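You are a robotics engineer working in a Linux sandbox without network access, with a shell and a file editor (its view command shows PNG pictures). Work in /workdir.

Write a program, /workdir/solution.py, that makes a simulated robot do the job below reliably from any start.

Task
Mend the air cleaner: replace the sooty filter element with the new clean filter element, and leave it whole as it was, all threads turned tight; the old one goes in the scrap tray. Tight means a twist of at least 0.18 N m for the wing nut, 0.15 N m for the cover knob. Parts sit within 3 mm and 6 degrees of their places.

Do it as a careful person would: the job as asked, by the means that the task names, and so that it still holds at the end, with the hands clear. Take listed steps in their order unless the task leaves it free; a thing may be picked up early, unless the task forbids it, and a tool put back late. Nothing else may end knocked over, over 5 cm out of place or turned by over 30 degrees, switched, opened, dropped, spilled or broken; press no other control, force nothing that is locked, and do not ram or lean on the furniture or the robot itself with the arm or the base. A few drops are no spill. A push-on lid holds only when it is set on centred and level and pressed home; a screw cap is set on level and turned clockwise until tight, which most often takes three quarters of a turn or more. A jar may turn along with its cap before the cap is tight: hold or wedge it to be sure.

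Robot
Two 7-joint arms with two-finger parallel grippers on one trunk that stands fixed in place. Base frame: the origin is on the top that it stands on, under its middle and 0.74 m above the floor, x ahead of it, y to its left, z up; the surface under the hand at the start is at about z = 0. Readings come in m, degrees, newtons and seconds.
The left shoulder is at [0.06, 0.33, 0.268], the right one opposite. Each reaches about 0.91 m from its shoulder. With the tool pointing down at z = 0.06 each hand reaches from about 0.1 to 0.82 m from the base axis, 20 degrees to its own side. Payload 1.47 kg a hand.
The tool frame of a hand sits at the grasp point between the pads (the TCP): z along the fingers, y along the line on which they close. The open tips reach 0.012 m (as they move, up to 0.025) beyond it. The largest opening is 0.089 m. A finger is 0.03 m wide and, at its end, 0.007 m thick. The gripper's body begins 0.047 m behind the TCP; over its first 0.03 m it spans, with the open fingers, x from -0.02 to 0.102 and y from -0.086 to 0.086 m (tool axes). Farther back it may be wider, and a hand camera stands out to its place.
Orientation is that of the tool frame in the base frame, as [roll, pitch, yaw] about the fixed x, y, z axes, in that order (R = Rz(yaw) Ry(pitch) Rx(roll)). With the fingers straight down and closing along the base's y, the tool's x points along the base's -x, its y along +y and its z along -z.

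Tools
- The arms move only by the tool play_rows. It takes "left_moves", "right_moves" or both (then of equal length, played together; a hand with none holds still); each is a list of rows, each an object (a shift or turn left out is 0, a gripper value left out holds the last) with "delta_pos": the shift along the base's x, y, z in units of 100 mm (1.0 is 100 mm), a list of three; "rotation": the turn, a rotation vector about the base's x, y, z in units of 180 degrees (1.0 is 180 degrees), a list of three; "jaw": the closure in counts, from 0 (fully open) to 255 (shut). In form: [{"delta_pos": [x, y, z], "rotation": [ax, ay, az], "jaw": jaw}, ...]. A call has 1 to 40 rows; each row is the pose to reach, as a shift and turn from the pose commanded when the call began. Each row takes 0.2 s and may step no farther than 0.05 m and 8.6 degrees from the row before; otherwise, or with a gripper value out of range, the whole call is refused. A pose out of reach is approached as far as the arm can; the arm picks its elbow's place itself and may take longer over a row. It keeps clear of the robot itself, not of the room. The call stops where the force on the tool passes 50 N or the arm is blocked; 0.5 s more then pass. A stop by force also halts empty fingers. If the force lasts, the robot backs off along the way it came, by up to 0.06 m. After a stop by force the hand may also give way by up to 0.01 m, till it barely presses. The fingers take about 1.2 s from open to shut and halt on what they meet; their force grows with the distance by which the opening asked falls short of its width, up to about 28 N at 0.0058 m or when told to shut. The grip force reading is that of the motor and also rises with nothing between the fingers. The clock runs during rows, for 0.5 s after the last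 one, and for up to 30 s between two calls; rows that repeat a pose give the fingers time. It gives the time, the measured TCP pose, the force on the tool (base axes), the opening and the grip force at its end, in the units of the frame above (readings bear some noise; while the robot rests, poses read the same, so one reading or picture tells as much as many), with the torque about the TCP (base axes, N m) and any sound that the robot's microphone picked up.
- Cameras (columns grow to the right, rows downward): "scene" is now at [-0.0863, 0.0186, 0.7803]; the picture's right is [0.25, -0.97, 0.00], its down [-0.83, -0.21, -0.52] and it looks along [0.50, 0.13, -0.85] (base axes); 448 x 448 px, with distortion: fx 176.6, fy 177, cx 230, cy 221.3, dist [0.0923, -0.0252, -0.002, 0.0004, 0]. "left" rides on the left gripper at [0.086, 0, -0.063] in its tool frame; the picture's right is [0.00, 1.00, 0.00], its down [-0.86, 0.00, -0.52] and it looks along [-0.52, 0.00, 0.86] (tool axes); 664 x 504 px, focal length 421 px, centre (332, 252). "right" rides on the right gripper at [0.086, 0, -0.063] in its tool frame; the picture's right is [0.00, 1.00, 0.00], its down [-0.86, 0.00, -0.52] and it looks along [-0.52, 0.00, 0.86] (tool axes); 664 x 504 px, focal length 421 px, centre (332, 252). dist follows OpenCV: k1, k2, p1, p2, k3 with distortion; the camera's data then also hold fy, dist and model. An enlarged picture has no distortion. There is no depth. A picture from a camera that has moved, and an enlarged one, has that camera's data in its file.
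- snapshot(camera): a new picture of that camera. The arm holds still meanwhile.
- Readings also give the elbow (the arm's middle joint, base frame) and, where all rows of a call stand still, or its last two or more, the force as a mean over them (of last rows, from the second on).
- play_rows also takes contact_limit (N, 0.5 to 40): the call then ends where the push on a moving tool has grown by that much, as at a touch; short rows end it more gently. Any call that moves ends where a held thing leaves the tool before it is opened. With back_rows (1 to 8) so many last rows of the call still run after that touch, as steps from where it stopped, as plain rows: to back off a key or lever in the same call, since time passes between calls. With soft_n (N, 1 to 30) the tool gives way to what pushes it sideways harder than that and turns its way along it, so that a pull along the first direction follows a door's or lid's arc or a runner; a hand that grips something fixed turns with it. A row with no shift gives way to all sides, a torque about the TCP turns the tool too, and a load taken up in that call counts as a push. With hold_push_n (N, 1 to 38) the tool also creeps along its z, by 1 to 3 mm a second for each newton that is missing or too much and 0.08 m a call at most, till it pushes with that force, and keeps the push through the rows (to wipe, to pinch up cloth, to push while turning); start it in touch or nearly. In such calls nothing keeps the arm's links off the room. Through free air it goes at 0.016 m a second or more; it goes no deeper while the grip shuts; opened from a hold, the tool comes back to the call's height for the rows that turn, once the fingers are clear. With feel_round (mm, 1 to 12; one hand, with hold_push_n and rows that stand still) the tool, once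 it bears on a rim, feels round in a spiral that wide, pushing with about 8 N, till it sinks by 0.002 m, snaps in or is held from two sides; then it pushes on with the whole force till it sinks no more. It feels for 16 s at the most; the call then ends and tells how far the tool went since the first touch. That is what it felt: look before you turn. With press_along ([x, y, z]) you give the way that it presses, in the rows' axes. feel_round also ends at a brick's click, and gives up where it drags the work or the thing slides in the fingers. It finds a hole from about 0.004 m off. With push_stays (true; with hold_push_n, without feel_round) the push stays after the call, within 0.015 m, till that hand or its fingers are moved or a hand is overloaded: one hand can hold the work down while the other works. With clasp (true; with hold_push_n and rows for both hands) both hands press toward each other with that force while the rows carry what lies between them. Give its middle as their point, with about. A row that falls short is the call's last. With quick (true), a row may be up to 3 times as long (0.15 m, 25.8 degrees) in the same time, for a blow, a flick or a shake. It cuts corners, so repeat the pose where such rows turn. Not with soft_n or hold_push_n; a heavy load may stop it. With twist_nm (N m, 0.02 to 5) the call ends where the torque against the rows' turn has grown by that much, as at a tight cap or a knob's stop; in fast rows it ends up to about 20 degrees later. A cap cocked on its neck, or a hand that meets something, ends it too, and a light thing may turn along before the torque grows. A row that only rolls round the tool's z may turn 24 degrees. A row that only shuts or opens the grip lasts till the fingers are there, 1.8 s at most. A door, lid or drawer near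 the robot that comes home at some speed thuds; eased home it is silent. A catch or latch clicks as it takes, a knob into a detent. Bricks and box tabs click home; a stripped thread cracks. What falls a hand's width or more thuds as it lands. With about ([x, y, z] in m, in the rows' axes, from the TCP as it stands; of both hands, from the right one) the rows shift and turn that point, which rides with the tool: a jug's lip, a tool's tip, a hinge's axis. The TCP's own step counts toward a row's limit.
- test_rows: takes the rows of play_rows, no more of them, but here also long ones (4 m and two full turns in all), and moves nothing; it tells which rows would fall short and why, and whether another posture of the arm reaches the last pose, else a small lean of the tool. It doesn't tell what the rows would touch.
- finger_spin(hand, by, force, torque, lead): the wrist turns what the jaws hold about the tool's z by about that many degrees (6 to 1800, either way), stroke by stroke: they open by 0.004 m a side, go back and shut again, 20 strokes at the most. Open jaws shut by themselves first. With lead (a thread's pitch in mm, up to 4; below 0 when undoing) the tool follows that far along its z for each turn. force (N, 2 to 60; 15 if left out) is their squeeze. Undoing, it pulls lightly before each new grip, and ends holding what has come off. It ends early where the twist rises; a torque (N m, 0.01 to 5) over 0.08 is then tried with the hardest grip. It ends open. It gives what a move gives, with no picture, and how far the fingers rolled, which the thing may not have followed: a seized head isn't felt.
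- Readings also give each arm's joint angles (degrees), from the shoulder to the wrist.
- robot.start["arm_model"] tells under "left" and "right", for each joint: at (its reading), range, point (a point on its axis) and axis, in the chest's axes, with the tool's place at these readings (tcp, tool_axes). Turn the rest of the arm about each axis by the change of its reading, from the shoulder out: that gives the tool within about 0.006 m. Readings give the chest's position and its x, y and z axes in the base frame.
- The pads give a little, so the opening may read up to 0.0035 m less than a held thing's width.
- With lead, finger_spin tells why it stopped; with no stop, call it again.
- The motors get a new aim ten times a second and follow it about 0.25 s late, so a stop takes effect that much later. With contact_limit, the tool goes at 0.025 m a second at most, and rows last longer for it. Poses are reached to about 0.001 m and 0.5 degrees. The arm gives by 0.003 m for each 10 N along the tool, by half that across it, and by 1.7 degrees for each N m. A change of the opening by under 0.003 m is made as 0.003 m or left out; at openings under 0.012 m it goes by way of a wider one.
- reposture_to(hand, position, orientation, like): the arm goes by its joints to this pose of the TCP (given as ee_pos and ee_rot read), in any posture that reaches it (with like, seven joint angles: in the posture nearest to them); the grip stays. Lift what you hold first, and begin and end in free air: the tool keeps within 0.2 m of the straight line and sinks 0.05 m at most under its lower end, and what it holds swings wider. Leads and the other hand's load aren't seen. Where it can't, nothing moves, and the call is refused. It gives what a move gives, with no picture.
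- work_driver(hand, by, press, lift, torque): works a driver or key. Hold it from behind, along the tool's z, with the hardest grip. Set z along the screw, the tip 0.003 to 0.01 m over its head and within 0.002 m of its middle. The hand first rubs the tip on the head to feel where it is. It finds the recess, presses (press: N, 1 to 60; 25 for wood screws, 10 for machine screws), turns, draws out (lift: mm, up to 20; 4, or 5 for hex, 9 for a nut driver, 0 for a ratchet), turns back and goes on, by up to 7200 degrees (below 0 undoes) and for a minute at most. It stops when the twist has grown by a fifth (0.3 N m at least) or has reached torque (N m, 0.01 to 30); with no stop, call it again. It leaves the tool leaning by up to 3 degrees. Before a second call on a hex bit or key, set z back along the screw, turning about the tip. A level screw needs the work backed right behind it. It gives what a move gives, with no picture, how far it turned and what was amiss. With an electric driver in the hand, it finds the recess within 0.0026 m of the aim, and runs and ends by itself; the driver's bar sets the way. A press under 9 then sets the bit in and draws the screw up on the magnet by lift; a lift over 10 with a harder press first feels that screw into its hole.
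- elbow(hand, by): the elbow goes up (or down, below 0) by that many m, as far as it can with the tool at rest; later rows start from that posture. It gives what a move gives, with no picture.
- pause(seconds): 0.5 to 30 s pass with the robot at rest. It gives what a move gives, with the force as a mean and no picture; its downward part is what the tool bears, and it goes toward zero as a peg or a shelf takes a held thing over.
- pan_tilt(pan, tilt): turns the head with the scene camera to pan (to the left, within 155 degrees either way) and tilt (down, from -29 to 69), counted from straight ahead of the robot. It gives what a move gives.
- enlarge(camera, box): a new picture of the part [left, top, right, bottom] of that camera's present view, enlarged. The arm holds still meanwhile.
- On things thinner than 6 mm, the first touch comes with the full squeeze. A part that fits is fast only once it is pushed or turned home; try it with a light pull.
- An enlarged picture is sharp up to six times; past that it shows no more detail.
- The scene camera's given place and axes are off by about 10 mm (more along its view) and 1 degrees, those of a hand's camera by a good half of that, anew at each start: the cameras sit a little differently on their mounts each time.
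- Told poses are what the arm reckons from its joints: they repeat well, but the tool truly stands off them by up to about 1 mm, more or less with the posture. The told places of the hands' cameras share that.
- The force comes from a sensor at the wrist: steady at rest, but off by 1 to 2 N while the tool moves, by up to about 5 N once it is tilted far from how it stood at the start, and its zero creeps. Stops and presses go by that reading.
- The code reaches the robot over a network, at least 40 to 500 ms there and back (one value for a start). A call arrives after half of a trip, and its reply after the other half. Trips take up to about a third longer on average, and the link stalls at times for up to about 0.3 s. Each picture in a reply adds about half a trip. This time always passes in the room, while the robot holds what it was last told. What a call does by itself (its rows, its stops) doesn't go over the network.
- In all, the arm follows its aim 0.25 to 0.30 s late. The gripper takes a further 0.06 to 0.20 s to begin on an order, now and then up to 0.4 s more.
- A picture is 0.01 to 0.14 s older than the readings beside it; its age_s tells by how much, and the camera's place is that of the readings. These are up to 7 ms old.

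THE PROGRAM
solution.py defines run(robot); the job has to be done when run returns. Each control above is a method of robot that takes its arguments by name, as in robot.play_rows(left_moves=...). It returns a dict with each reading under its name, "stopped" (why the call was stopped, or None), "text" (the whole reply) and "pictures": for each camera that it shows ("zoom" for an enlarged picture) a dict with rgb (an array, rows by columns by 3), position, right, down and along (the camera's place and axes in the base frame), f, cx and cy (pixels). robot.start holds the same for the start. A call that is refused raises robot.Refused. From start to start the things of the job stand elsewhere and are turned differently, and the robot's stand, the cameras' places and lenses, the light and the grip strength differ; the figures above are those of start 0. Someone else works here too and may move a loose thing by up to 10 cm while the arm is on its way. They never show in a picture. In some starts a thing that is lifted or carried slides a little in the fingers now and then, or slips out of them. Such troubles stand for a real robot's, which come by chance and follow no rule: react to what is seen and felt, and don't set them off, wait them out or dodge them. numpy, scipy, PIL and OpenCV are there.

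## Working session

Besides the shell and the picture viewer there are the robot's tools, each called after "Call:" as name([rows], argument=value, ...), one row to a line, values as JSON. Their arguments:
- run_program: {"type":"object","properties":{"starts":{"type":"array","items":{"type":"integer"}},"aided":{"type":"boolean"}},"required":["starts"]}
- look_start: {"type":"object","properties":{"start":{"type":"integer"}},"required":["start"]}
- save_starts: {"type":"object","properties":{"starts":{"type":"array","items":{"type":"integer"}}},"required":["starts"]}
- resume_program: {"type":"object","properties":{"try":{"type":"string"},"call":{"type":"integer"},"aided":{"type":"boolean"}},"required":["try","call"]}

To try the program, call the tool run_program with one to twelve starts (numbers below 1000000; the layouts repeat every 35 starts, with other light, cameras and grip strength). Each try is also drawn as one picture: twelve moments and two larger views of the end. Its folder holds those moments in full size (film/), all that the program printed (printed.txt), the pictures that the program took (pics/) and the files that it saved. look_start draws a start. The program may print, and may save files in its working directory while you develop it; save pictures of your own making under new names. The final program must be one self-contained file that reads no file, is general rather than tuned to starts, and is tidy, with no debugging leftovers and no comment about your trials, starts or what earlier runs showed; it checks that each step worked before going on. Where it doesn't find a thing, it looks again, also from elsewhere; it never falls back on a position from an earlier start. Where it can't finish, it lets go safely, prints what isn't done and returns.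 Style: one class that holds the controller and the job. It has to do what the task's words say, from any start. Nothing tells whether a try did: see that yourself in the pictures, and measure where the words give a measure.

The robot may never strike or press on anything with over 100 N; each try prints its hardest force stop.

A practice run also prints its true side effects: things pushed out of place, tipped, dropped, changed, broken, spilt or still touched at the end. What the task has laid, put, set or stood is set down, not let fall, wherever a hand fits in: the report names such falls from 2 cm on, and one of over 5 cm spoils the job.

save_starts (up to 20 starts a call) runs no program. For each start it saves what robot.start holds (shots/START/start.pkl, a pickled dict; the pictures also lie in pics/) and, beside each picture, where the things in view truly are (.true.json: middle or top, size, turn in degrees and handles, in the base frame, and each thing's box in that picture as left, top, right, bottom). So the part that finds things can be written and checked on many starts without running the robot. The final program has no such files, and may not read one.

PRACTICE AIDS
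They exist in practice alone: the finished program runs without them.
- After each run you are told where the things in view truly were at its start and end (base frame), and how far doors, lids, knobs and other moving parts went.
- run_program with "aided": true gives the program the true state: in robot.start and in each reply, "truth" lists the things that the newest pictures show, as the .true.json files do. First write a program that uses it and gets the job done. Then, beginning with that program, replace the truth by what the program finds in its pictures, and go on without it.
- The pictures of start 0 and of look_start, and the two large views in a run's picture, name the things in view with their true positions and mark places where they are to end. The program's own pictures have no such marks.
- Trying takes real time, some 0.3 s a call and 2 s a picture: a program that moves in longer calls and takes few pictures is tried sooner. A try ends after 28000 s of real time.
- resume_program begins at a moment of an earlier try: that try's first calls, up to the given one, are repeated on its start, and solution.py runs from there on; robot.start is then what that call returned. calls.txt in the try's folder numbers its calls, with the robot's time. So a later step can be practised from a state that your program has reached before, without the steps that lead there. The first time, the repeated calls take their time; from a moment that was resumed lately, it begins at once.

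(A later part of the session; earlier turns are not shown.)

Call:
run_program(starts=[34,6,15,0,4,11], aided=true)

```text
start 34: the program ran to its end; ended at 609 s after 287 calls; force stops 0; side effects: none; picture: runs/033_start34/film.png
truly, at the start (base frame, m): clean filter element middle [0.008, 0.086, 0.024], turned 1.0 degrees; filter cover middle [0.15, -0.13, 0.123], turned -90.0 degrees; cover knob middle [0.15, -0.13, 0.176], turned -90.0 degrees; scrap tray top [0.183, 0.092, 0.004], turned 118.0 degrees; air cleaner leaflet middle [0.46, -0.193, 0.133], turned -91.0 degrees; scrap tray middle [0.183, 0.092, 0.013], turned 118.0 degrees
truly, at the end (base frame, m): clean filter element middle [0.008, 0.086, 0.024], turned 1.0 degrees; foam sleeve middle [0.439, -0.51, 0.021], turned -180.0 degrees; filter plate middle [0.29, -0.471, 0.007], turned -135.0 degrees; filter cover middle [0.361, 0.15, 0.045], turned -90.0 degrees; wing nut middle [0.292, -0.191, 0.01], turned -46.0 degrees; cover knob middle [0.31, -0.02, 0.009], turned 0.0 degrees; sooty filter element middle [0.183, 0.091, 0.028], turned -62.0 degrees; scrap tray top [0.183, 0.092, 0.004], turned 118.0 degrees

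start 6: the program ran to its end; ended at 1243 s after 581 calls; force stops 0; side effects: none; picture: runs/033_start6/film.png
truly, at the start (base frame, m): clean filter element middle [0.232, 0.016, 0.024], turned 167.0 degrees; filter cover middle [0.1, 0.18, 0.123], turned 90.0 degrees; cover knob middle [0.1, 0.18, 0.176], turned 90.0 degrees; scrap tray top [0.206, -0.211, 0.004], turned 70.0 degrees
truly, at the end (base frame, m): filter cover middle [0.1, 0.18, 0.123], turned 90.0 degrees; cover knob middle [0.1, 0.18, 0.176], turned -115.0 degrees; sooty filter element middle [0.204, -0.214, 0.028], turned -110.0 degrees; scrap tray top [0.206, -0.211, 0.004], turned 70.0 degrees

start 15: the program ran to its end; ended at 991 s after 489 calls; force stops 0; side effects: none; picture: runs/033_start15/film.png
truly, at the start (base frame, m): clean filter element middle [0.182, -0.471, 0.024], turned 60.0 degrees; filter cover middle [0.05, -0.17, 0.123], turned 90.0 degrees; cover knob middle [0.05, -0.17, 0.176], turned 90.0 degrees; scrap tray top [0.025, -0.571, 0.004], turned 102.0 degrees
truly, at the end (base frame, m): clean filter element middle [0.05, -0.171, 0.102], turned 90.0 degrees; foam sleeve middle [0.05, -0.171, 0.103], turned 90.0 degrees; filter plate middle [0.116, -0.157, 0.01], turned 110.0 degrees; filter cover middle [0.171, 0.01, 0.045], turned 45.0 degrees; wing nut middle [0.131, 0.14, 0.01], turned 180.0 degrees; cover knob middle [0.23, -0.12, 0.009], turned -135.0 degrees; sooty filter element middle [0.023, -0.571, 0.028], turned -77.0 degrees; scrap tray top [0.025, -0.571, 0.004], turned 102.0 degrees

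start 0: the program ran to its end; ended at 1109 s after 507 calls; force stops 0; side effects: none; picture: runs/033_start0/film.png
truly, at the start (base frame, m): clean filter element middle [0.006, 0.193, 0.024], turned 116.0 degrees; filter cover middle [0.15, -0.03, 0.123], turned -90.0 degrees; cover knob middle [0.15, -0.03, 0.176], turned -90.0 degrees; scrap tray top [0.175, 0.197, 0.004], turned -99.0 degrees; air cleaner leaflet middle [0.434, -0.025, 0.133], turned -94.0 degrees; scrap tray middle [0.175, 0.197, 0.013], turned -99.0 degrees
truly, at the end (base frame, m): filter cover middle [0.15, -0.03, 0.123], turned -90.0 degrees; cover knob middle [0.15, -0.03, 0.176], turned 3.0 degrees; sooty filter element middle [0.175, 0.196, 0.028], turned -99.0 degrees

start 4: the program ran to its end; ended at 1482 s after 651 calls; force stops 0; side effects: none; picture: runs/033_start4/film.png
truly, at the start (base frame, m): clean filter element middle [0.205, -0.303, 0.024], turned -138.0 degrees; filter cover middle [0.1, -0.12, 0.123], turned 90.0 degrees; cover knob middle [0.1, -0.12, 0.176], turned 90.0 degrees; scrap tray top [0.079, -0.514, 0.004], turned 77.0 degrees
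truly, at the end (base frame, m): clean filter element middle [0.1, -0.12, 0.102], turned -90.0 degrees; filter cover middle [0.1, -0.12, 0.123], turned 90.0 degrees; wing nut middle [0.1, -0.12, 0.149], turned -22.0 degrees; cover knob middle [0.1, -0.12, 0.176], turned 177.0 degrees; sooty filter element middle [0.079, -0.517, 0.028], turned -78.0 degrees; scrap tray top [0.079, -0.515, 0.004], turned 77.0 degrees

start 11: the program ran to its end; ended at 1081 s after 544 calls; force stops 0; side effects: none; picture: runs/033_start11/film.png
truly, at the start (base frame, m): clean filter element middle [0.049, 0.2, 0.024], turned 31.0 degrees; filter cover middle [0.15, 0.07, 0.123], turned -90.0 degrees; cover knob middle [0.15, 0.07, 0.176], turned -90.0 degrees; scrap tray top [0.212, 0.354, 0.004], turned -87.0 degrees; air cleaner leaflet middle [0.395, -0.036, 0.133], turned -99.0 degrees
truly, at the end (base frame, m): filter cover middle [0.149, 0.07, 0.123], turned -90.0 degrees; cover knob middle [0.15, 0.07, 0.176], turned 69.0 degrees; sooty filter element middle [0.213, 0.353, 0.028], turned 43.0 degrees; scrap tray top [0.213, 0.354, 0.004], turned -87.0 degrees
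```

```bash
cat /tmp/mockall/out.txt
```

```text
0 cpu 26 t 385 rep 5 cal r [(90, 0.32), (-150, 0.32), (-30, 0.24)] r:kno r:cov r:nut r:pla r:sle r:old r:new r:sle r:pla r:nut r:cov r:kno
1 cpu 35 t 413 rep 5 cal l [(-30, 0.32), (150, 0.32), (-120, 0.32)] l:kno l:cov (gap 11) l:nut l:pla l:sle l:new/-20 (gap 12) l:old l:new l:sle l:pla l:nut l:cov l:kno
2 cpu 27 t 389 rep 7 cal r [(90, 0.32), (-150, 0.32), (-30, 0.24)] r:kno r:cov r:nut r:pla r:sle r:old r:new r:sle r:pla r:nut r:cov r:kno
3 cpu 33 t 402 rep 7 cal r [(90, 0.32), (-150, 0.32), (-30, 0.24)] r:kno r:cov r:nut r:pla r:sle r:old r:new r:sle r:pla r:nut r:cov r:kno
4 cpu 38 t 445 rep 12 cal r [(-150, 0.32), (90, 0.32), (-30, 0.32)] r:kno r:cov r:nut r:pla r:sle cal l [(-90, 0.32), (150, 0.32), (30, 0.24)] l:new r:old r:new r:sle r:pla r:nut r:cov r:kno
5 cpu 39 t 414 rep 5 cal l [(-30, 0.32), (150, 0.32), (-120, 0.24)] l:kno l:cov l:nut l:pla l:sle (gap 8) l:new/-20 l:old l:new l:sle l:pla l:nut l:cov l:kno
6 cpu 83 t 414 rep 12 cal l [(-60, 0.32), (180, 0.4), (60, 0.32)] (gap 11) l:kno l:cov l:nut l:pla l:sle l:old l:new l:sle l:pla l:nut l:cov l:kno
7 cpu 25 t 393 rep 2 cal r [(0, 0.32), (-120, 0.32), (120, 0.24)] r:kno r:cov r:nut r:pla r:sle r:old r:new r:sle r:pla r:nut r:cov r:kno
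8 cpu 56 t 407 rep 13 cal l [(-30, 0.32), (-150, 0.4), (120, 0.32)] l:kno l:cov (gap 11) l:nut l:pla l:sle l:old l:new l:sle l:pla l:nut l:cov l:kno
9 cpu 63 t 423 rep 10 cal l [(-120, 0.32), (0, 0.32), (120, 0.24)] l:kno l:cov l:nut l:pla l:sle l:old l:new l:sle l:pla l:nut l:cov l:kno
10 cpu 42 t 405 rep 7 cal r [(60, 0.32), (-180, 0.32), (-60, 0.24)] r:kno r:cov r:nut r:pla r:sle r:old r:new r:sle r:pla r:nut r:cov r:kno
11 cpu 34 t 423 rep 6 cal l [(0, 0.32), (-120, 0.32), (150, 0.24)] l:kno l:cov l:nut l:pla l:sle l:new/40 l:old l:new l:sle l:pla l:nut l:cov l:kno
12 cpu 42 t 404 rep 7 cal r [(60, 0.32), (-180, 0.32), (-60, 0.24)] r:kno r:cov r:nut r:pla r:sle r:new/40 r:old r:new r:sle r:pla r:nut r:cov r:kno
13 cpu 63 t 416 rep 12 cal l [(-60, 0.32), (150, 0.32), (-150, 0.24)] l:kno l:cov l:nut l:pla l:sle l:old l:new l:sle l:pla l:nut l:cov l:kno
14 cpu 76 t 424 rep 6 cal r [(-60, 0.32), (60, 0.32), (180, 0.24)] r:kno r:cov r:nut r:pla r:sle r:old r:new r:sle r:pla r:nut r:cov (gap 11) r:kno
15 cpu 1195 t 290 rep 9 cal r [(-30, 0.4), (90, 0.32), (-150, 0.32)] r:kno r:cov r:nut r:pla (gap 7) r:sle r:new/40 r:old r:new (gap -258) r:sle NONE NONE NONE NONE NONE NONE NONE NONE NONE NONE NONE NONE NONE NONE NONE NONE NONE NONE NONE NONE NONE NONE NONE NONE NONE NONE NONE NONE NONE NONE NONE NONE NONE NONE NONE NONE NONE NONE NONE NONE NONE NONE NONE NONE NONE NONE GAVE UP the sleeve could not be moved to its place
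16 cpu 28 t 423 rep 5 cal l [(0, 0.32), (-120, 0.32), (150, 0.24)] l:kno l:cov l:nut l:pla l:sle l:new/40 l:old l:new l:sle l:pla l:nut l:cov l:kno
17 cpu 50 t 410 rep 12 cal l [(-60, 0.32), (180, 0.4), (60, 0.32)] l:kno l:cov l:nut l:pla l:sle l:old l:new l:sle l:pla l:nut l:cov l:kno
18 cpu 47 t 450 rep 11 cal r [(60, 0.32), (180, 0.32), (-60, 0.32)] r:kno r:cov r:nut r:pla (gap 11) r:sle r:new/20 (gap 10) r:old r:new (gap 10) r:sle r:pla r:nut r:cov r:kno
19 cpu 17 t 381 rep 4 cal r [(-60, 0.32), (90, 0.32), (180, 0.24)] r:kno r:cov r:nut r:pla r:sle r:old r:new r:sle r:pla r:nut r:cov r:kno
20 cpu 47 t 422 rep 8 cal l [(-30, 0.32), (-150, 0.4), (90, 0.32)] l:kno l:cov l:nut l:pla (gap 12) l:sle l:old l:new (gap 11) l:sle (gap 9) l:pla l:nut l:cov l:kno
21 cpu 42 t 406 rep 12 cal r [(60, 0.32), (180, 0.32), (-60, 0.32)] r:kno r:cov r:nut r:pla r:sle r:old r:new (gap 11) r:sle r:pla (gap 12) r:nut r:cov r:kno
22 cpu 14 t 380 rep 4 cal r [(-120, 0.32), (0, 0.32), (120, 0.24)] r:kno r:cov r:nut r:pla r:sle r:old r:new r:sle r:pla r:nut r:cov r:kno
23 cpu 45 t 420 rep 9 cal r [(-30, 0.32), (90, 0.32), (-150, 0.32)] r:kno r:cov r:nut r:pla r:sle r:new/20 (gap 8) r:old r:new (gap 12) r:sle (gap 11) r:pla r:nut r:cov r:kno
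24 cpu 18 t 369 rep 5 cal r [(90, 0.32), (-150, 0.32), (-30, 0.24)] r:kno r:cov r:nut r:pla r:sle r:old r:new r:sle r:pla r:nut r:cov r:kno
25 cpu 82 t 491 rep 22 cal r [(60, 0.32), (180, 0.32), (-60, 0.32)] r:kno r:cov r:nut r:pla (gap 8) r:sle cal l [(-90, 0.4), (150, 0.32), (30, 0.24)] l:new r:old r:new (gap 8) r:sle r:pla r:nut r:cov r:kno
```

```bash
cd /workdir; for s in 0 4 6 11 15 34; do echo "== $s"; grep -E 'TAKE|FIT|SCRAP|FIND|FOUND|GAVE|DONE|Traceback|Error|SET DOWN ->|Not fin' runs/033_start$s/out.txt | sed 's/^\[\([0-9]*\) [0-9 ]*\]/\1/' | tr '\n' ';' | cut -c1-1800; echo; done; tail -9 /tmp/mockall/out.txt | cut -c1-300
```

```text
== 0
103 TAKE right knob True;114 SET DOWN -> True;126 TAKE right cover True;137 SET DOWN -> True;201 TAKE right nut True;212 SET DOWN -> True;226 TAKE right plate True;238 SET DOWN -> True;250 TAKE right sleeve True;262 SET DOWN -> True;275 TAKE right old element True;287 SET DOWN -> True;289 SCRAP True;301 TAKE right new element True;316 FIT new element True;326 TAKE right sleeve True;339 FIT sleeve True;350 TAKE right plate True;364 FIT plate True;374 TAKE right nut True;422 FIT nut True;432 TAKE right cover True;445 FIT cover True;456 TAKE right knob True;504 FIT knob True;DONE;

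== 4
117 TAKE right knob True;128 SET DOWN -> True;144 FIND cover;155 FOUND cover stack [ 0.1   -0.12   0.078 90.394  0.     0.   ];165 TAKE right cover True;176 SET DOWN -> True;245 FIND nut;263 FOUND nut stack [ 0.1   -0.12   0.143 80.877  0.     0.   ];277 TAKE right nut True;288 SET DOWN -> True;300 TAKE right plate True;312 SET DOWN -> True;325 TAKE right sleeve True;336 SET DOWN -> True;367 TAKE left new element True;380 SET DOWN -> True;398 TAKE right old element True;410 SET DOWN -> True;412 SCRAP True;424 TAKE right new element True;438 FIT new element True;448 TAKE right sleeve True;462 FIT sleeve True;474 TAKE right plate True;488 FIT plate True;499 TAKE right nut True;555 FIT nut True;565 TAKE right cover True;573 FIT cover False;585 FIT cover True;595 TAKE right knob True;647 FIT knob True;DONE;

== 6
118 TAKE left knob True;129 SET DOWN -> True;142 TAKE left cover True;155 SET DOWN -> True;222 TAKE left nut True;233 SET DOWN -> True;246 TAKE left plate True;258 SET DOWN -> True;273 TAKE left sleeve True;285 SET DOWN -> True;300 TAKE left old element True;311 SET DOWN -> True;313 SCRAP True;327 TAKE left new element True;342 FIT new element True;354 TAKE left sleeve True;372 FIT sleeve True;388 TAKE left plate False;391 FIND plate;402 FOUND plate  [  0.208   0.482   0.    134.224   0.      0.   ];417 TAKE left plate True;432 FIT plate True;442 TAKE left nut True;493 FIT nut True;506 TAKE left cover True;521 FIT cover True;531 TAKE left knob True;577 FIT knob True;DONE;

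== 11
100 TAKE left knob True;111 SET DOWN -> True;123 TAKE left cover True;134 SET DOWN -> True;200 TAKE left nut True;211 SET DOWN -> True;223 TAKE left plate True;234 SET DOWN -> True;246 TAKE left sleeve True;257 SET DOWN -> True;274 TAKE left new element True;287 SET DOWN -> True;299 TAKE left old element True;311 SET DOWN -> True;313 SCRAP True;323 TAKE left new element True;337 FIT new element True;348 TAKE left sleeve True;356 FIT sleeve False;368 FIT sleeve True;378 TAKE left plate True;391 FIT plate True;401 TAKE left nut True;410 FIT nut False;460 FIT nut True;471 TAKE left cover True;484 FIT cover True;494 TAKE left knob True;540 FIT knob True;DONE;

== 15
125 TAKE right knob True;136 SET DOWN -> True;148 TAKE right cover True;159 SET DOWN -> True;224 TAKE right nut True;235 SET DOWN -> True;248 TAKE right plate True;260 SET DOWN -> True;275 TAKE right sleeve True;287 SET DOWN -> True;304 TAKE right old element True;321 SET DOWN -> True;323 SCRAP True;338 TAKE right new element True;353 FIT new element True;368 TAKE right sleeve True;373 FIND sleeve;385 FOUND sleeve  [-0.131  0.209  0.    44.938  0.     0.   ];395 TAKE right sleeve True;415 FIT sleeve True;427 TAKE right plate True;439 FIT plate False;446 FIND plate;469 FOUND plate  [  0.118  -0.157   0.016 -70.923   8.691 163.153];469 TAKE right plate False;469 TAKE right plate False;469 TAKE right plate False;469 TAKE right plate False;469 TAKE right plate False;469 TAKE right plate False;469 TAKE right plate False;GAVE UP the plate could not be moved to its place;Not finished: the plate could not be moved to its place. Not put in place: plate, nut, cover, knob.;

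== 34
101 TAKE right knob True;113 SET DOWN -> True;125 TAKE right cover True;136 SET DOWN -> True;200 TAKE right nut True;212 SET DOWN -> True;224 TAKE right plate True;235 SET DOWN -> True;248 TAKE right sleeve True;259 SET DOWN -> True;271 TAKE right old element True;282 SET DOWN -> True;284 SCRAP True;284 TAKE right new element False;284 TAKE right new element False;284 TAKE right new element False;284 TAKE right new element False;284 TAKE right new element False;284 TAKE right new element False;284 TAKE right new element False;GAVE UP the new element could not be moved to its place;Not finished: the new element could not be moved to its place. Not put in place: new element, sleeve, plate, nut, cover, knob.;

26 cpu 26 t 394 rep 2 cal l [(0, 0.32), (-120, 0.32), (120, 0.24)] l:kno l:cov l:nut l:pla l:sle l:new/40 l:old l:new l:sle l:pla l:nut l:cov l:kno
27 cpu 18 t 380 rep 4 cal r [(-150, 0.32), (-30, 0.32), (90, 0.24)] r:kno r:cov r:nut r:pla r:sle r:old r:new r:sle r:pla r:nut r:cov r:kno
28 cpu 28 t 374 rep 5 cal r [(90, 0.32), (-150, 0.32), (-30, 0.24)] r:kno r:cov r:nut r:pla r:sle r:old (gap 11) r:new r:sle r:pla r:nut r:cov r:kno
29 cpu 71 t 426 rep 12 cal l [(-60, 0.32), (180, 0.4), (60, 0.32)] l:kno l:cov l:nut l:pla (gap 4) l:sle l:old l:new (gap 11) l:sle l:pla l:nut l:cov l:kno
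30 cpu 52 t 424 rep 10 cal l [(-60, 0.32), (150, 0.32), (30, 0.24)] l:kno l:cov l:nut l:pla l:sle l:old l:new l:sle l:pla l:nut l:cov l:kno
31 cpu 30 t 406 rep 6 cal r [(120, 0.32), (0, 0.32), (-150, 0.24)] r:kno r:cov r:nut r:pla r:sle r:old r:new r:sle r:pla r:nut r:cov r:kno
32 cpu 58 t 438 rep 10 cal r [(60, 0.32), (180, 0.32), (-60, 0.32)] r:kno r:cov r:nut r:pla r:sle r:new/-60 r:old r:new r:sle r:pla r:nut r:cov r:kno
33 cpu 16 t 369 rep 4 cal r [(90, 0.32), (-30, 0.32), (-150, 0.24)] r:kno r:cov r:nut r:pla r:sle r:old r:new r:sle r:pla r:nut r:cov r:kno
34 cpu 44 t 409 rep 5 cal l [(-60, 0.32), (180, 0.32), (60, 0.24)] l:kno l:cov l:nut l:pla l:sle (gap 6) l:new/-60 l:old l:new l:sle l:pla l:nut l:cov l:kno
```

```bash
cd /workdir; tail -60 runs/033_start34/out.txt | cut -c1-260
```

```text
[261 536 777] measure sleeve shift [-0.4  0.1  0.4  0.1  0.   0. ] merit 0.96 err [0.6 0.1 0.4 0.1]  1.5s
[262 542 787]    play r 4  [ 0.438  -0.5094  0.2687 -0.1   ] w 0.0756 0.1 F [ 0.1  0.2 -0.5] Tz 0.03 q [-18 -11  -7 122  -2  69 -24] 
[263 545 789]    play r 12  [ 0.1502 -0.1296  0.2684 90.    ] w 0.0756 0.1 F [ 0.7  0.1 -0.6] Tz 0.02 q [ 28 -61  24 150  21  88 -50] 
[263 545 789] approach right 2 -> 0 5.2s
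[264 546 790]    play r 1  [ 0.1499 -0.13    0.2685 89.5   ] w 0.0584 0.1 F [ 0.3  0.3 -0.3] Tz 0.02 q [ 28 -61  24 150  21  88 -50] 
[266 548 792]    look 26 right [ 0.1499 -0.13    0.2685 89.5     0.      0.2   ]
[266 548 792] measure cleaner shift [-0.2  0.2  0.1 -0.   0.   0. ] merit 0.83 err [-210.8 -280.     0.    -0. ]  0.3s
[266 548 792] measure old element shift [-0.3 -0.  -0.3  0.1  0.5  0. ] merit 0.82 err [ 0.2 -0.  -0.3  0.1]  0.3s
[266 548 792] LINE UP right old element (array([ 0.15 , -0.13 ,  0.134, 90.073,  0.   ,  0.   ]), 'span 0.0400 price 0.0 after 0')
[267 550 794]    play r 1  [ 0.1499 -0.1301  0.2684 90.    ] w 0.0584 0.0 F [ 0.   0.2 -0.7] Tz 0.01 q [ 28 -61  24 151  21  88 -50] 
[268 551 794]    play r 2  [ 0.1504 -0.1303  0.215  90.2   ] w 0.0584 0.0 F [ 0.1 -0.4 -0.5] Tz 0.01 q [ 30 -62  28 159  24  80 -50] 
[269 555 797]    play r 17 {'contact_limit': 6} [ 0.1504 -0.13    0.1339 90.3   ] w 0.0584 0.0 F [ 0.3  0.1 -0.5] Tz 0.03 q [ 33 -57  36 170  33  66 -51] 
[270 557 800]    play r 1  [ 0.1503 -0.1302  0.1335 90.2   ] w 0.0399 27.0 F [0.5 0.  0. ] Tz 0.03 q [ 33 -57  36 170  33  66 -51] 
[271 561 805]    play r 14  [ 0.1506 -0.1303  0.2681 90.2   ] w 0.0399 27.3 F [ 0.2  0.2 -1. ] Tz 0.02 q [ 28 -61  24 150  21  88 -51] 
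[271 561 805] TAKE right old element True
[272 562 807]    play r 1  [ 0.1508 -0.1302  0.2697 90.2   ] w 0.0399 27.4 F [ 0.1  0.  -1.2] Tz 0.03 q [ 28 -61  24 150  21  88 -51] 
[273 564 810]    play r 6  [  0.1838   0.095    0.2698 108.1   ] w 0.0399 27.2 F [ 0.4 -0.3 -1.2] Tz 0.02 q [ 16 -12  54 117  10  70 -43] 
[273 564 810] approach right 38 -> 0 4.8s
[275 565 812]    look 27 right [  0.1839   0.0946   0.2698 108.1     -0.2     -0.2   ]
[275 565 821] measure old element shift [ 1.2 -0.2  0.1 -0.3  0.4  0. ] merit 0.89 err [-0.2  0.7 -0.1 -0.2]  8.4s
[275 565 821] measure tray shift [-3.   1.5 -0.8  9.5  0.   0. ] merit 0.85 err [ 0.2 -0.8 -0.8 -0.5]  0.3s
[275 565 821] SET DOWN old element tilt 0 [  0.184   0.09    0.06  117.827  -0.398  -0.002]
[276 572 826]    play r 2  [  0.1837   0.0902   0.2699 118.1   ] w 0.0399 26.9 F [ 0.2  0.  -1.3] Tz 0.02 q [ 18 -12  52 118  10  70 -53] 
[277 574 829]    play r 5  [  0.1829   0.0904   0.0949 118.    ] w 0.0399 27.3 F [ 0.1 -0.2 -1.5] Tz 0.03 q [ 20  10  54 134 -12  40 -36] 
[278 576 832]    play r 8 {'contact_limit': 4} [  0.1837   0.0904   0.0656 118.    ] w 0.0399 26.8 F [ 0.5  0.3 -1.2] Tz 0.02 q [ 23  15  50 135 -19  36 -30] 
[279 578 834]    play r 6 {'contact_limit': 3} [  0.1837   0.0909   0.0593 118.    ] w 0.0399 27.3 F [ 0.4  0.3 -0.1] Tz 0.03 q [ 24  16  49 135 -21  36 -29] stopped in row 6 (right hand): the force on the tool changed by as much as was asked; the commanded po
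[280 580 836]    play r 1  [  0.1836   0.0909   0.0593 118.    ] w 0.0584 0.1 F [ 0.2  0.  -0.2] Tz 0.03 q [ 24  16  49 135 -21  36 -29] 
[281 581 837]    play r 3  [  0.1838   0.0903   0.0945 117.9   ] w 0.0584 0.0 F [ 0.2  0.1 -0.3] Tz 0.01 q [ 20  10  54 134 -12  40 -36] 
[282 582 838]    play r 2  [  0.1837   0.0903   0.1402 117.9   ] w 0.0584 0.1 F [ 0.5  0.1 -0.5] Tz 0.01 q [ 17   1  57 132  -2  48 -43] 
[282 582 838] SET DOWN -> True
[284 583 840]    look 28 right [  0.1834   0.0904   0.1398 117.9      0.      -0.1   ]
[284 583 841] measure tray shift [-1.4  0.4 -1.6  0.9  0.   0. ] merit 0.58 err [ 0.5 -2.2 -1.6  0.4]  0.9s
[284 583 842] measure old element shift [ 0.2 -0.3 -0.4  0.1  0.   0. ] merit 0.84 err [ 0.3  0.5 -0.4 -0.3]  1.3s
[284 583 842] SCRAP True
[284 583 846] approach right 2 -> None 2.7s
[284 583 846] LINE UP right new element None
[284 583 846] TAKE right new element False
[284 583 849] approach right 2 -> None 1.7s
[284 583 849] LINE UP right new element None
[284 583 849] TAKE right new element False
[284 583 853] approach right 2 -> None 3.4s
[284 583 853] LINE UP right new element None
[284 583 853] TAKE right new element False
[284 583 857] approach right 2 -> None 2.9s
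[284 583 857] LINE UP right new element None
[284 583 857] TAKE right new element False
[284 583 859] approach right 2 -> None 1.5s
[284 583 859] LINE UP right new element None
[284 583 859] TAKE right new element False
[284 583 863] approach right 2 -> None 3.4s
[284 583 863] LINE UP right new element None
[284 583 863] TAKE right new element False
[284 583 870] approach right 2 -> None 5.8s
[284 583 870] LINE UP right new element None
[284 583 870] TAKE right new element False
GAVE UP the new element could not be moved to its place
Not finished: the new element could not be moved to its place. Not put in place: new element, sleeve, plate, nut, cover, knob.
[285 603 884]    play r 6  [  0.1841   0.0898   0.3699 117.9   ] w 0.0584 0.1 F [ 0.4  0.  -0.2] Tz 0.01 q [ 18 -12  49 102   9  86 -52] 
[286 604 885]    play r 2  [  0.1839   0.09     0.3703 118.    ] w 0.0584 0.0 F [ 0.3  0.  -0.4] Tz 0.02 q [ 18 -12  49 102   9  86 -52] 
[287 608 889]    repo r 0  [  0.3399  -0.6401   0.4595 -25.1   ] w 0.0584 0.1 F [ 0.8  0.3 -0.6] Tz 0.02 q [-142   23  116   84  -21  105   -4] 
```

View /workdir/runs/033_start34/film.png

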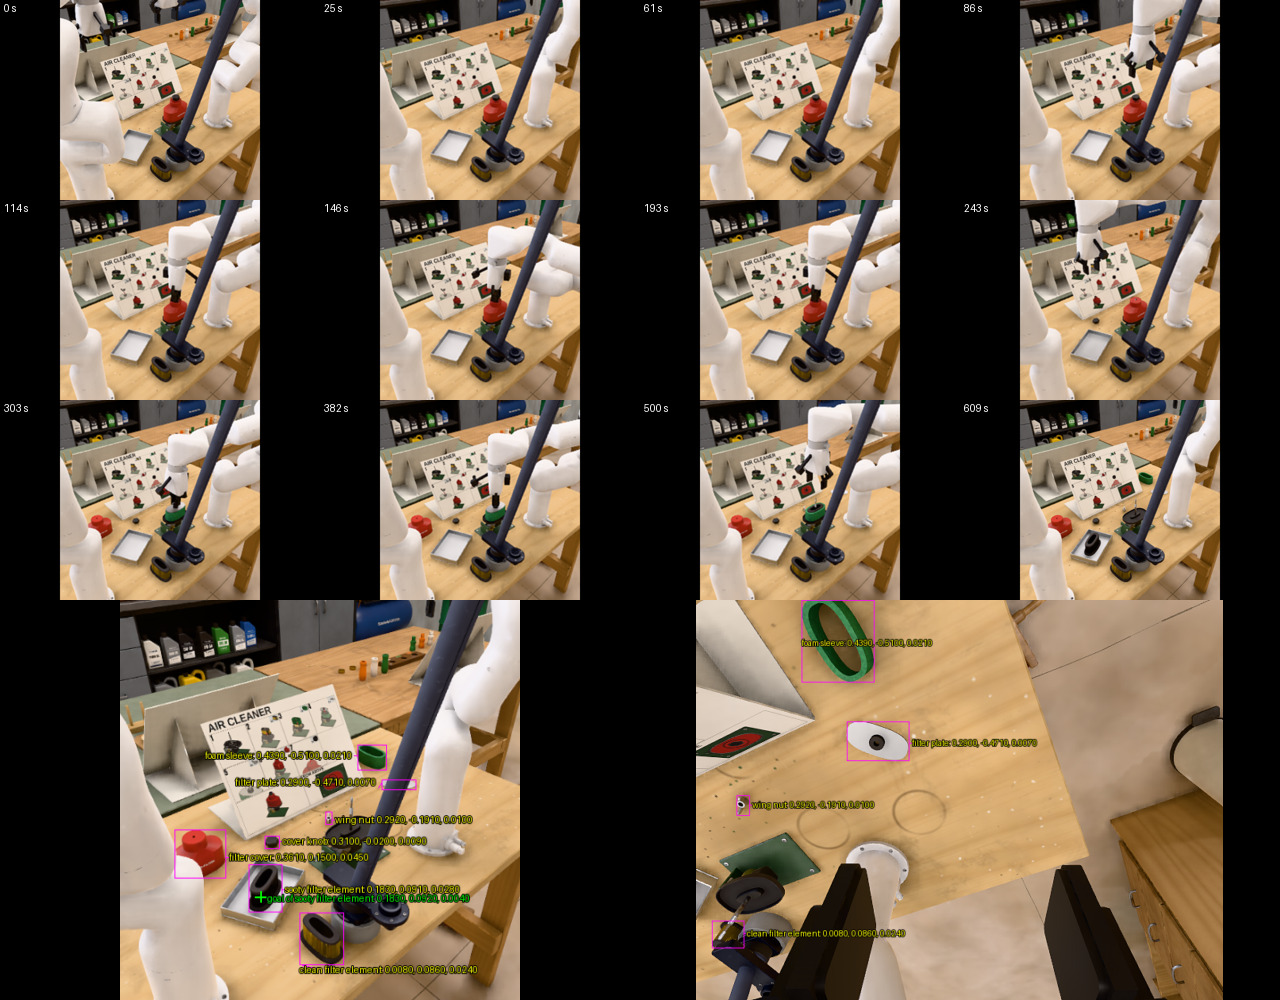

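```bash
cd /workdir; grep -E 'search' runs/033_start34/out.txt; sed -n '/^\[353/,/^\[395/p' runs/033_start15/out.txt | cut -c1-300
```

```text
[6 12 24] search cleaner 4 [ 0.1568 -0.1355  0.     90.    ] 0.59 err [ 6.8 -5.5 -0.   0. ]  0.7s
[6 12 25] search leaflet 4 [  0.46   -0.192   0.    -88.   ] 0.58 err [0. 1. 0. 3.]  1.2s
[25 50 97] search cleaner 10 [ 0.1568 -0.1277  0.     90.    ] 0.84 err [ 6.8  2.3 -0.   0. ]  1.4s
[25 50 101] search leaflet 10 [  0.468  -0.184   0.    -92.   ] 0.91 err [ 8.  9.  0. -1.] (old) 3.5s
[25 50 102] search tray 10 [  0.1836   0.0945   0.     108.    ] 0.95 err [  0.6   2.5   0.  -10. ] (old) 1.6s
[25 50 105] search new element 10 [  0.0182   0.0818   0.     168.    ] 0.56 err [ 10.2  -4.2   0.  -13. ]  3.1s
[353 725 1001]    look 35 right [ 0.0507 -0.171   0.2318 89.3    -0.3     0.1   ]
[353 725 1002] measure cleaner shift [ 0.3 -0.1 -0.1 -0.   0.   0. ] merit 0.82 err [-120.5 -179.9   -0.    44.8]  0.3s
[353 725 1002] measure new element shift [-0.9 -0.5 -0.7 -0.2  0.6  0.1] merit 0.84 err [ 1.  -0.6 -0.7 -0.4]  0.3s
[353 725 1002] FIT new element True
[354 730 1009]    play r 4  [ 0.05   -0.1705  0.3707 89.3   ] w 0.0583 0.1 F [-0.5 -0.5 -0.5] Tz -0.01 q [149 -69 -19 135 -19 112  45] 
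[355 732 1010]    play r 2  [ 0.0509 -0.1709  0.3701 89.3   ] w 0.0583 0.1 F [-0.6 -0.6 -0.5] Tz -0.01 q [149 -69 -19 135 -19 113  45] 
[356 735 1013]    repo r 0  [ 0.3803 -0.4007  0.4606 -9.8   ] w 0.0583 0.1 F [-0.6 -0.3 -0.7] Tz -0.02 q [ 22 -26 -22 100 -10 104   9] 
[357 735 1018]    test every row is in reach
[358 739 1019]    play r 2  [ 0.3846 -0.3805  0.4259 -2.3   ] w 0.0583 0.1 F [-1.1 -1.  -0.1] Tz 0.0 q [ 23 -28 -22 108 -10  98   5] 
[359 744 1021]    play r 20  [-0.11    0.1799  0.4444 60.    ] w 0.0583 0.0 F [-0.7 -0.6 -0.6] Tz -0.01 q [ 74  30  63  52 -28 110  63] 
[360 746 1023]    play r 8  [-0.1304  0.2097  0.1289 45.3   ] w 0.0583 0.0 F [-0.9 -0.8 -0.6] Tz 0.0 q [ 66  38  54  98 -34  62  86] 
[360 746 1023] approach right 2 -> 0 21.3s
[361 748 1024]    play r 1  [-0.1302  0.21    0.1291 45.2   ] w 0.0753 0.1 F [-0.8 -0.7 -0.7] Tz -0.01 q [ 66  38  54  98 -34  62  86] 
[363 749 1026]    look 36 right [-0.1302  0.21    0.1291 45.2    -0.1    -0.    ]
[363 749 1027] measure sleeve shift [ 0.4 -0.   0.4  0.   0.   0. ] merit 0.96 err [0.7 0.1 0.4 0.1]  1.2s
[363 749 1027] LINE UP right sleeve (array([-0.13 ,  0.21 ,  0.049, 45.053,  0.   , -0.   ]), 'span 0.0560 price 0.0 after 0')
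[364 751 1028]    play r 1  [-0.1302  0.2099  0.129  44.7   ] w 0.0753 0.0 F [-0.7 -0.8 -0.5] Tz 0.0 q [ 66  38  54  98 -34  62  86] 
[365 752 1029]    play r 1  [-0.1311  0.2093  0.0948 44.8   ] w 0.0753 0.0 F [-1.4 -0.8 -0.4] Tz -0.02 q [ 67  40  51 100 -37  58  88] 
[366 754 1031]    play r 9 {'contact_limit': 6} [-0.1304  0.2099  0.0495 44.8   ] w 0.0753 0.0 F [-0.7 -0.5 -0.5] Tz -0.01 q [ 69  45  49 101 -41  54  90] 
[367 756 1033]    play r 1  [-0.1305  0.21    0.0493 44.8   ] w 0.0521 1.9 F [-0.4 -1.   1.3] Tz 0.0 q [ 69  45  49 101 -41  54  90] 
[368 759 1036]    play r 8  [-0.1303  0.2091  0.1287 44.8   ] w 0.0521 1.5 F [-0.6 -0.7 -0.6] Tz -0.01 q [ 66  38  54  99 -34  62  86] 
[368 759 1036] TAKE right sleeve True
[371 766 1046]    play r 1  [-0.1305  0.2097  0.1584 44.8   ] w 0.0724 0.0 F [-0.5 -0.7 -0.5] Tz 0.0 q [ 65  35  55  97 -32  65  85] 
[372 768 1047]    play r 3  [-0.1301  0.2096  0.1941 44.7   ] w 0.0724 0.0 F [-0.7 -0.8 -0.6] Tz -0.01 q [ 65  33  57  94 -29  69  83] 
[373 768 1047]    play r 1  [-0.1302  0.2093  0.1986 44.8   ] w 0.0724 0.0 F [-0.6 -0.7 -0.7] Tz -0.01 q [ 65  32  57  94 -29  70  83] 
[373 768 1047] FIND sleeve
[374 770 1049]    play r 2  [-0.1305  0.21    0.2602 44.8   ] w 0.0724 0.0 F [-0.7 -0.7 -0.4] Tz 0.0 q [ 66  30  58  86 -26  78  81] 
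[375 771 1050]    play r 2  [-0.105   0.2246  0.2606 30.1   ] w 0.0724 0.2 F [-0.7 -0.8 -0.5] Tz 0.0 q [ 66  30  54  84 -24  78  91] 
[375 771 1050] approach right 48 -> 4 2.5s
[377 772 1052]    look 37 right [-0.1047  0.2247  0.2604 30.2    -0.1     0.1   ]
[377 772 1052] search sleeve 1 [-0.1326  0.2076  0.     42.    ] 0.73 err [-1.6 -1.4  0.  -3. ]  0.1s
[378 775 1054]    play r 4  [-0.1017  0.2079  0.2604 -0.1   ] w 0.0724 0.1 F [-0.7 -0.6 -0.3] Tz -0.01 q [ 66  24  52  89 -19  76 120] 
[379 777 1056]    play r 3  [-0.1022  0.2077  0.1633 -0.1   ] w 0.0724 0.1 F [-0.4 -0.6 -0.4] Tz -0.01 q [ 67  29  48 100 -24  62 122] 
[379 777 1056] approach right 48 -> 0 3.7s
[381 778 1058]    look 38 right [-0.1021  0.2077  0.1633 -0.1     0.1    -0.1   ]
[382 778 1059]    test every row is in reach
[383 783 1061]    play r 16  [ -0.1473   0.234    0.1638 119.8   ] w 0.0724 0.0 F [-0.6 -0.8 -0.3] Tz -0.01 q [ 65  48  65  87 -44  74  15] 
[383 783 1061] approach right 48 -> 16 3.5s
[385 784 1063]    look 39 right [ -0.1472   0.234    0.1635 119.7     -0.       0.1   ]
[385 784 1065] measure sleeve shift [ 2.4 -0.5  0.   2.9  0.   0. ] merit 0.97 err [ 0.5 -0.2  0.  -0.1]  0.7s
[385 784 1066] measure sleeve shift [-0.1 -0.1 -0.3 -0.1 -0.1 -0.2] merit 0.97 err [ 0.5 -0.2 -0.  -0.1]  0.6s
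[385 784 1067] measure sleeve shift [ 0.3 -1.1  1.9 -0.6 -0.4 -1.5] merit 0.55 err [ 0.4 -0.2 41.  -0.1]  1.0s
[385 784 1069] measure sleeve shift [-2.7  0.1  1.9  5.4 -2.8  1.5] merit 0.32 err [-4.   0.1 43.2 -1.1]  1.6s
[385 784 1071] measure sleeve shift [-1.6  0.8 -3.8 -2.9  1.3 -1.5] merit 0.36 err [-0.3  2.5  8.3 -1.2]  1.8s
[385 784 1072] measure sleeve shift [ 0.1  3.   1.8  0.3 -0.2 -0.9] merit 0.34 err [ 1.9  1.2 38.2 -1. ]  1.0s
[385 784 1072] MADE OUT sleeve [-0.1305  0.2088  0.0205] yaw 45 tilt 0 merit 1.07 TRUE [-0.131, 0.209, 0.021] yaw 45.0 tilt 0
[385 784 1072] FOUND sleeve  [-0.131  0.209  0.    44.938  0.     0.   ]
[386 794 1078]    play r 10  [-0.1313  0.2083  0.163  44.9   ] w 0.0724 0.1 F [-0.5 -0.6 -0.1] Tz -0.01 q [ 65  34  56  97 -31  65  84] 
[387 795 1079]    play r 1  [-0.1308  0.208   0.1282 45.    ] w 0.0724 0.1 F [ 0.  -0.8 -0.3] Tz -0.01 q [ 66  37  53  99 -33  61  86] 
[387 795 1079] approach right 2 -> 0 6.7s
[388 796 1080]    play r 1  [-0.131   0.2081  0.1293 45.    ] w 0.0756 0.0 F [-0.3 -0.7 -0.3] Tz -0.01 q [ 66  37  53  99 -33  61  86] 
[390 797 1082]    look 40 right [-0.131   0.2081  0.1292 45.     -0.1    -0.1   ]
[390 797 1083] measure sleeve shift [0.3 0.2 0.3 0.  0.  0. ] merit 0.96 err [ 0.5  0.2  0.3 -0. ]  0.6s
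[390 797 1083] LINE UP right sleeve (array([-0.131,  0.209,  0.049, 44.959,  0.   , -0.   ]), 'span 0.0560 price 0.0 after 0')
[391 799 1084]    play r 1  [-0.1306  0.21    0.1277 45.    ] w 0.0756 0.0 F [-0.7 -0.7 -0.6] Tz 0.0 q [ 67  37  53  98 -33  62  86] 
[392 800 1085]    play r 1  [-0.1302  0.21    0.0931 45.    ] w 0.0756 0.2 F [-0.4 -0.7 -0.1] Tz 0.0 q [ 67  41  52 100 -37  58  88] 
[393 803 1087]    play r 9 {'contact_limit': 6} [-0.1299  0.21    0.0485 45.    ] w 0.0756 0.0 F [-0.6 -0.7 -0.2] Tz -0.01 q [ 70  44  48 101 -40  53  90] 
[394 805 1090]    play r 1  [-0.1303  0.2096  0.0487 44.9   ] w 0.0513 1.8 F [ 0.1 -0.3  1.3] Tz 0.0 q [ 70  44  48 101 -40  53  90] 
[395 806 1091]    play r 8  [-0.1312  0.2092  0.0556 45.    ] w 0.0513 1.7 F [-0.4 -1.  -0.4] Tz -0.02 q [ 69  44  48 101 -40  54  89] stopped in row 1 (right hand): the held thing left the tool; the commanded pose is now the measured one
```

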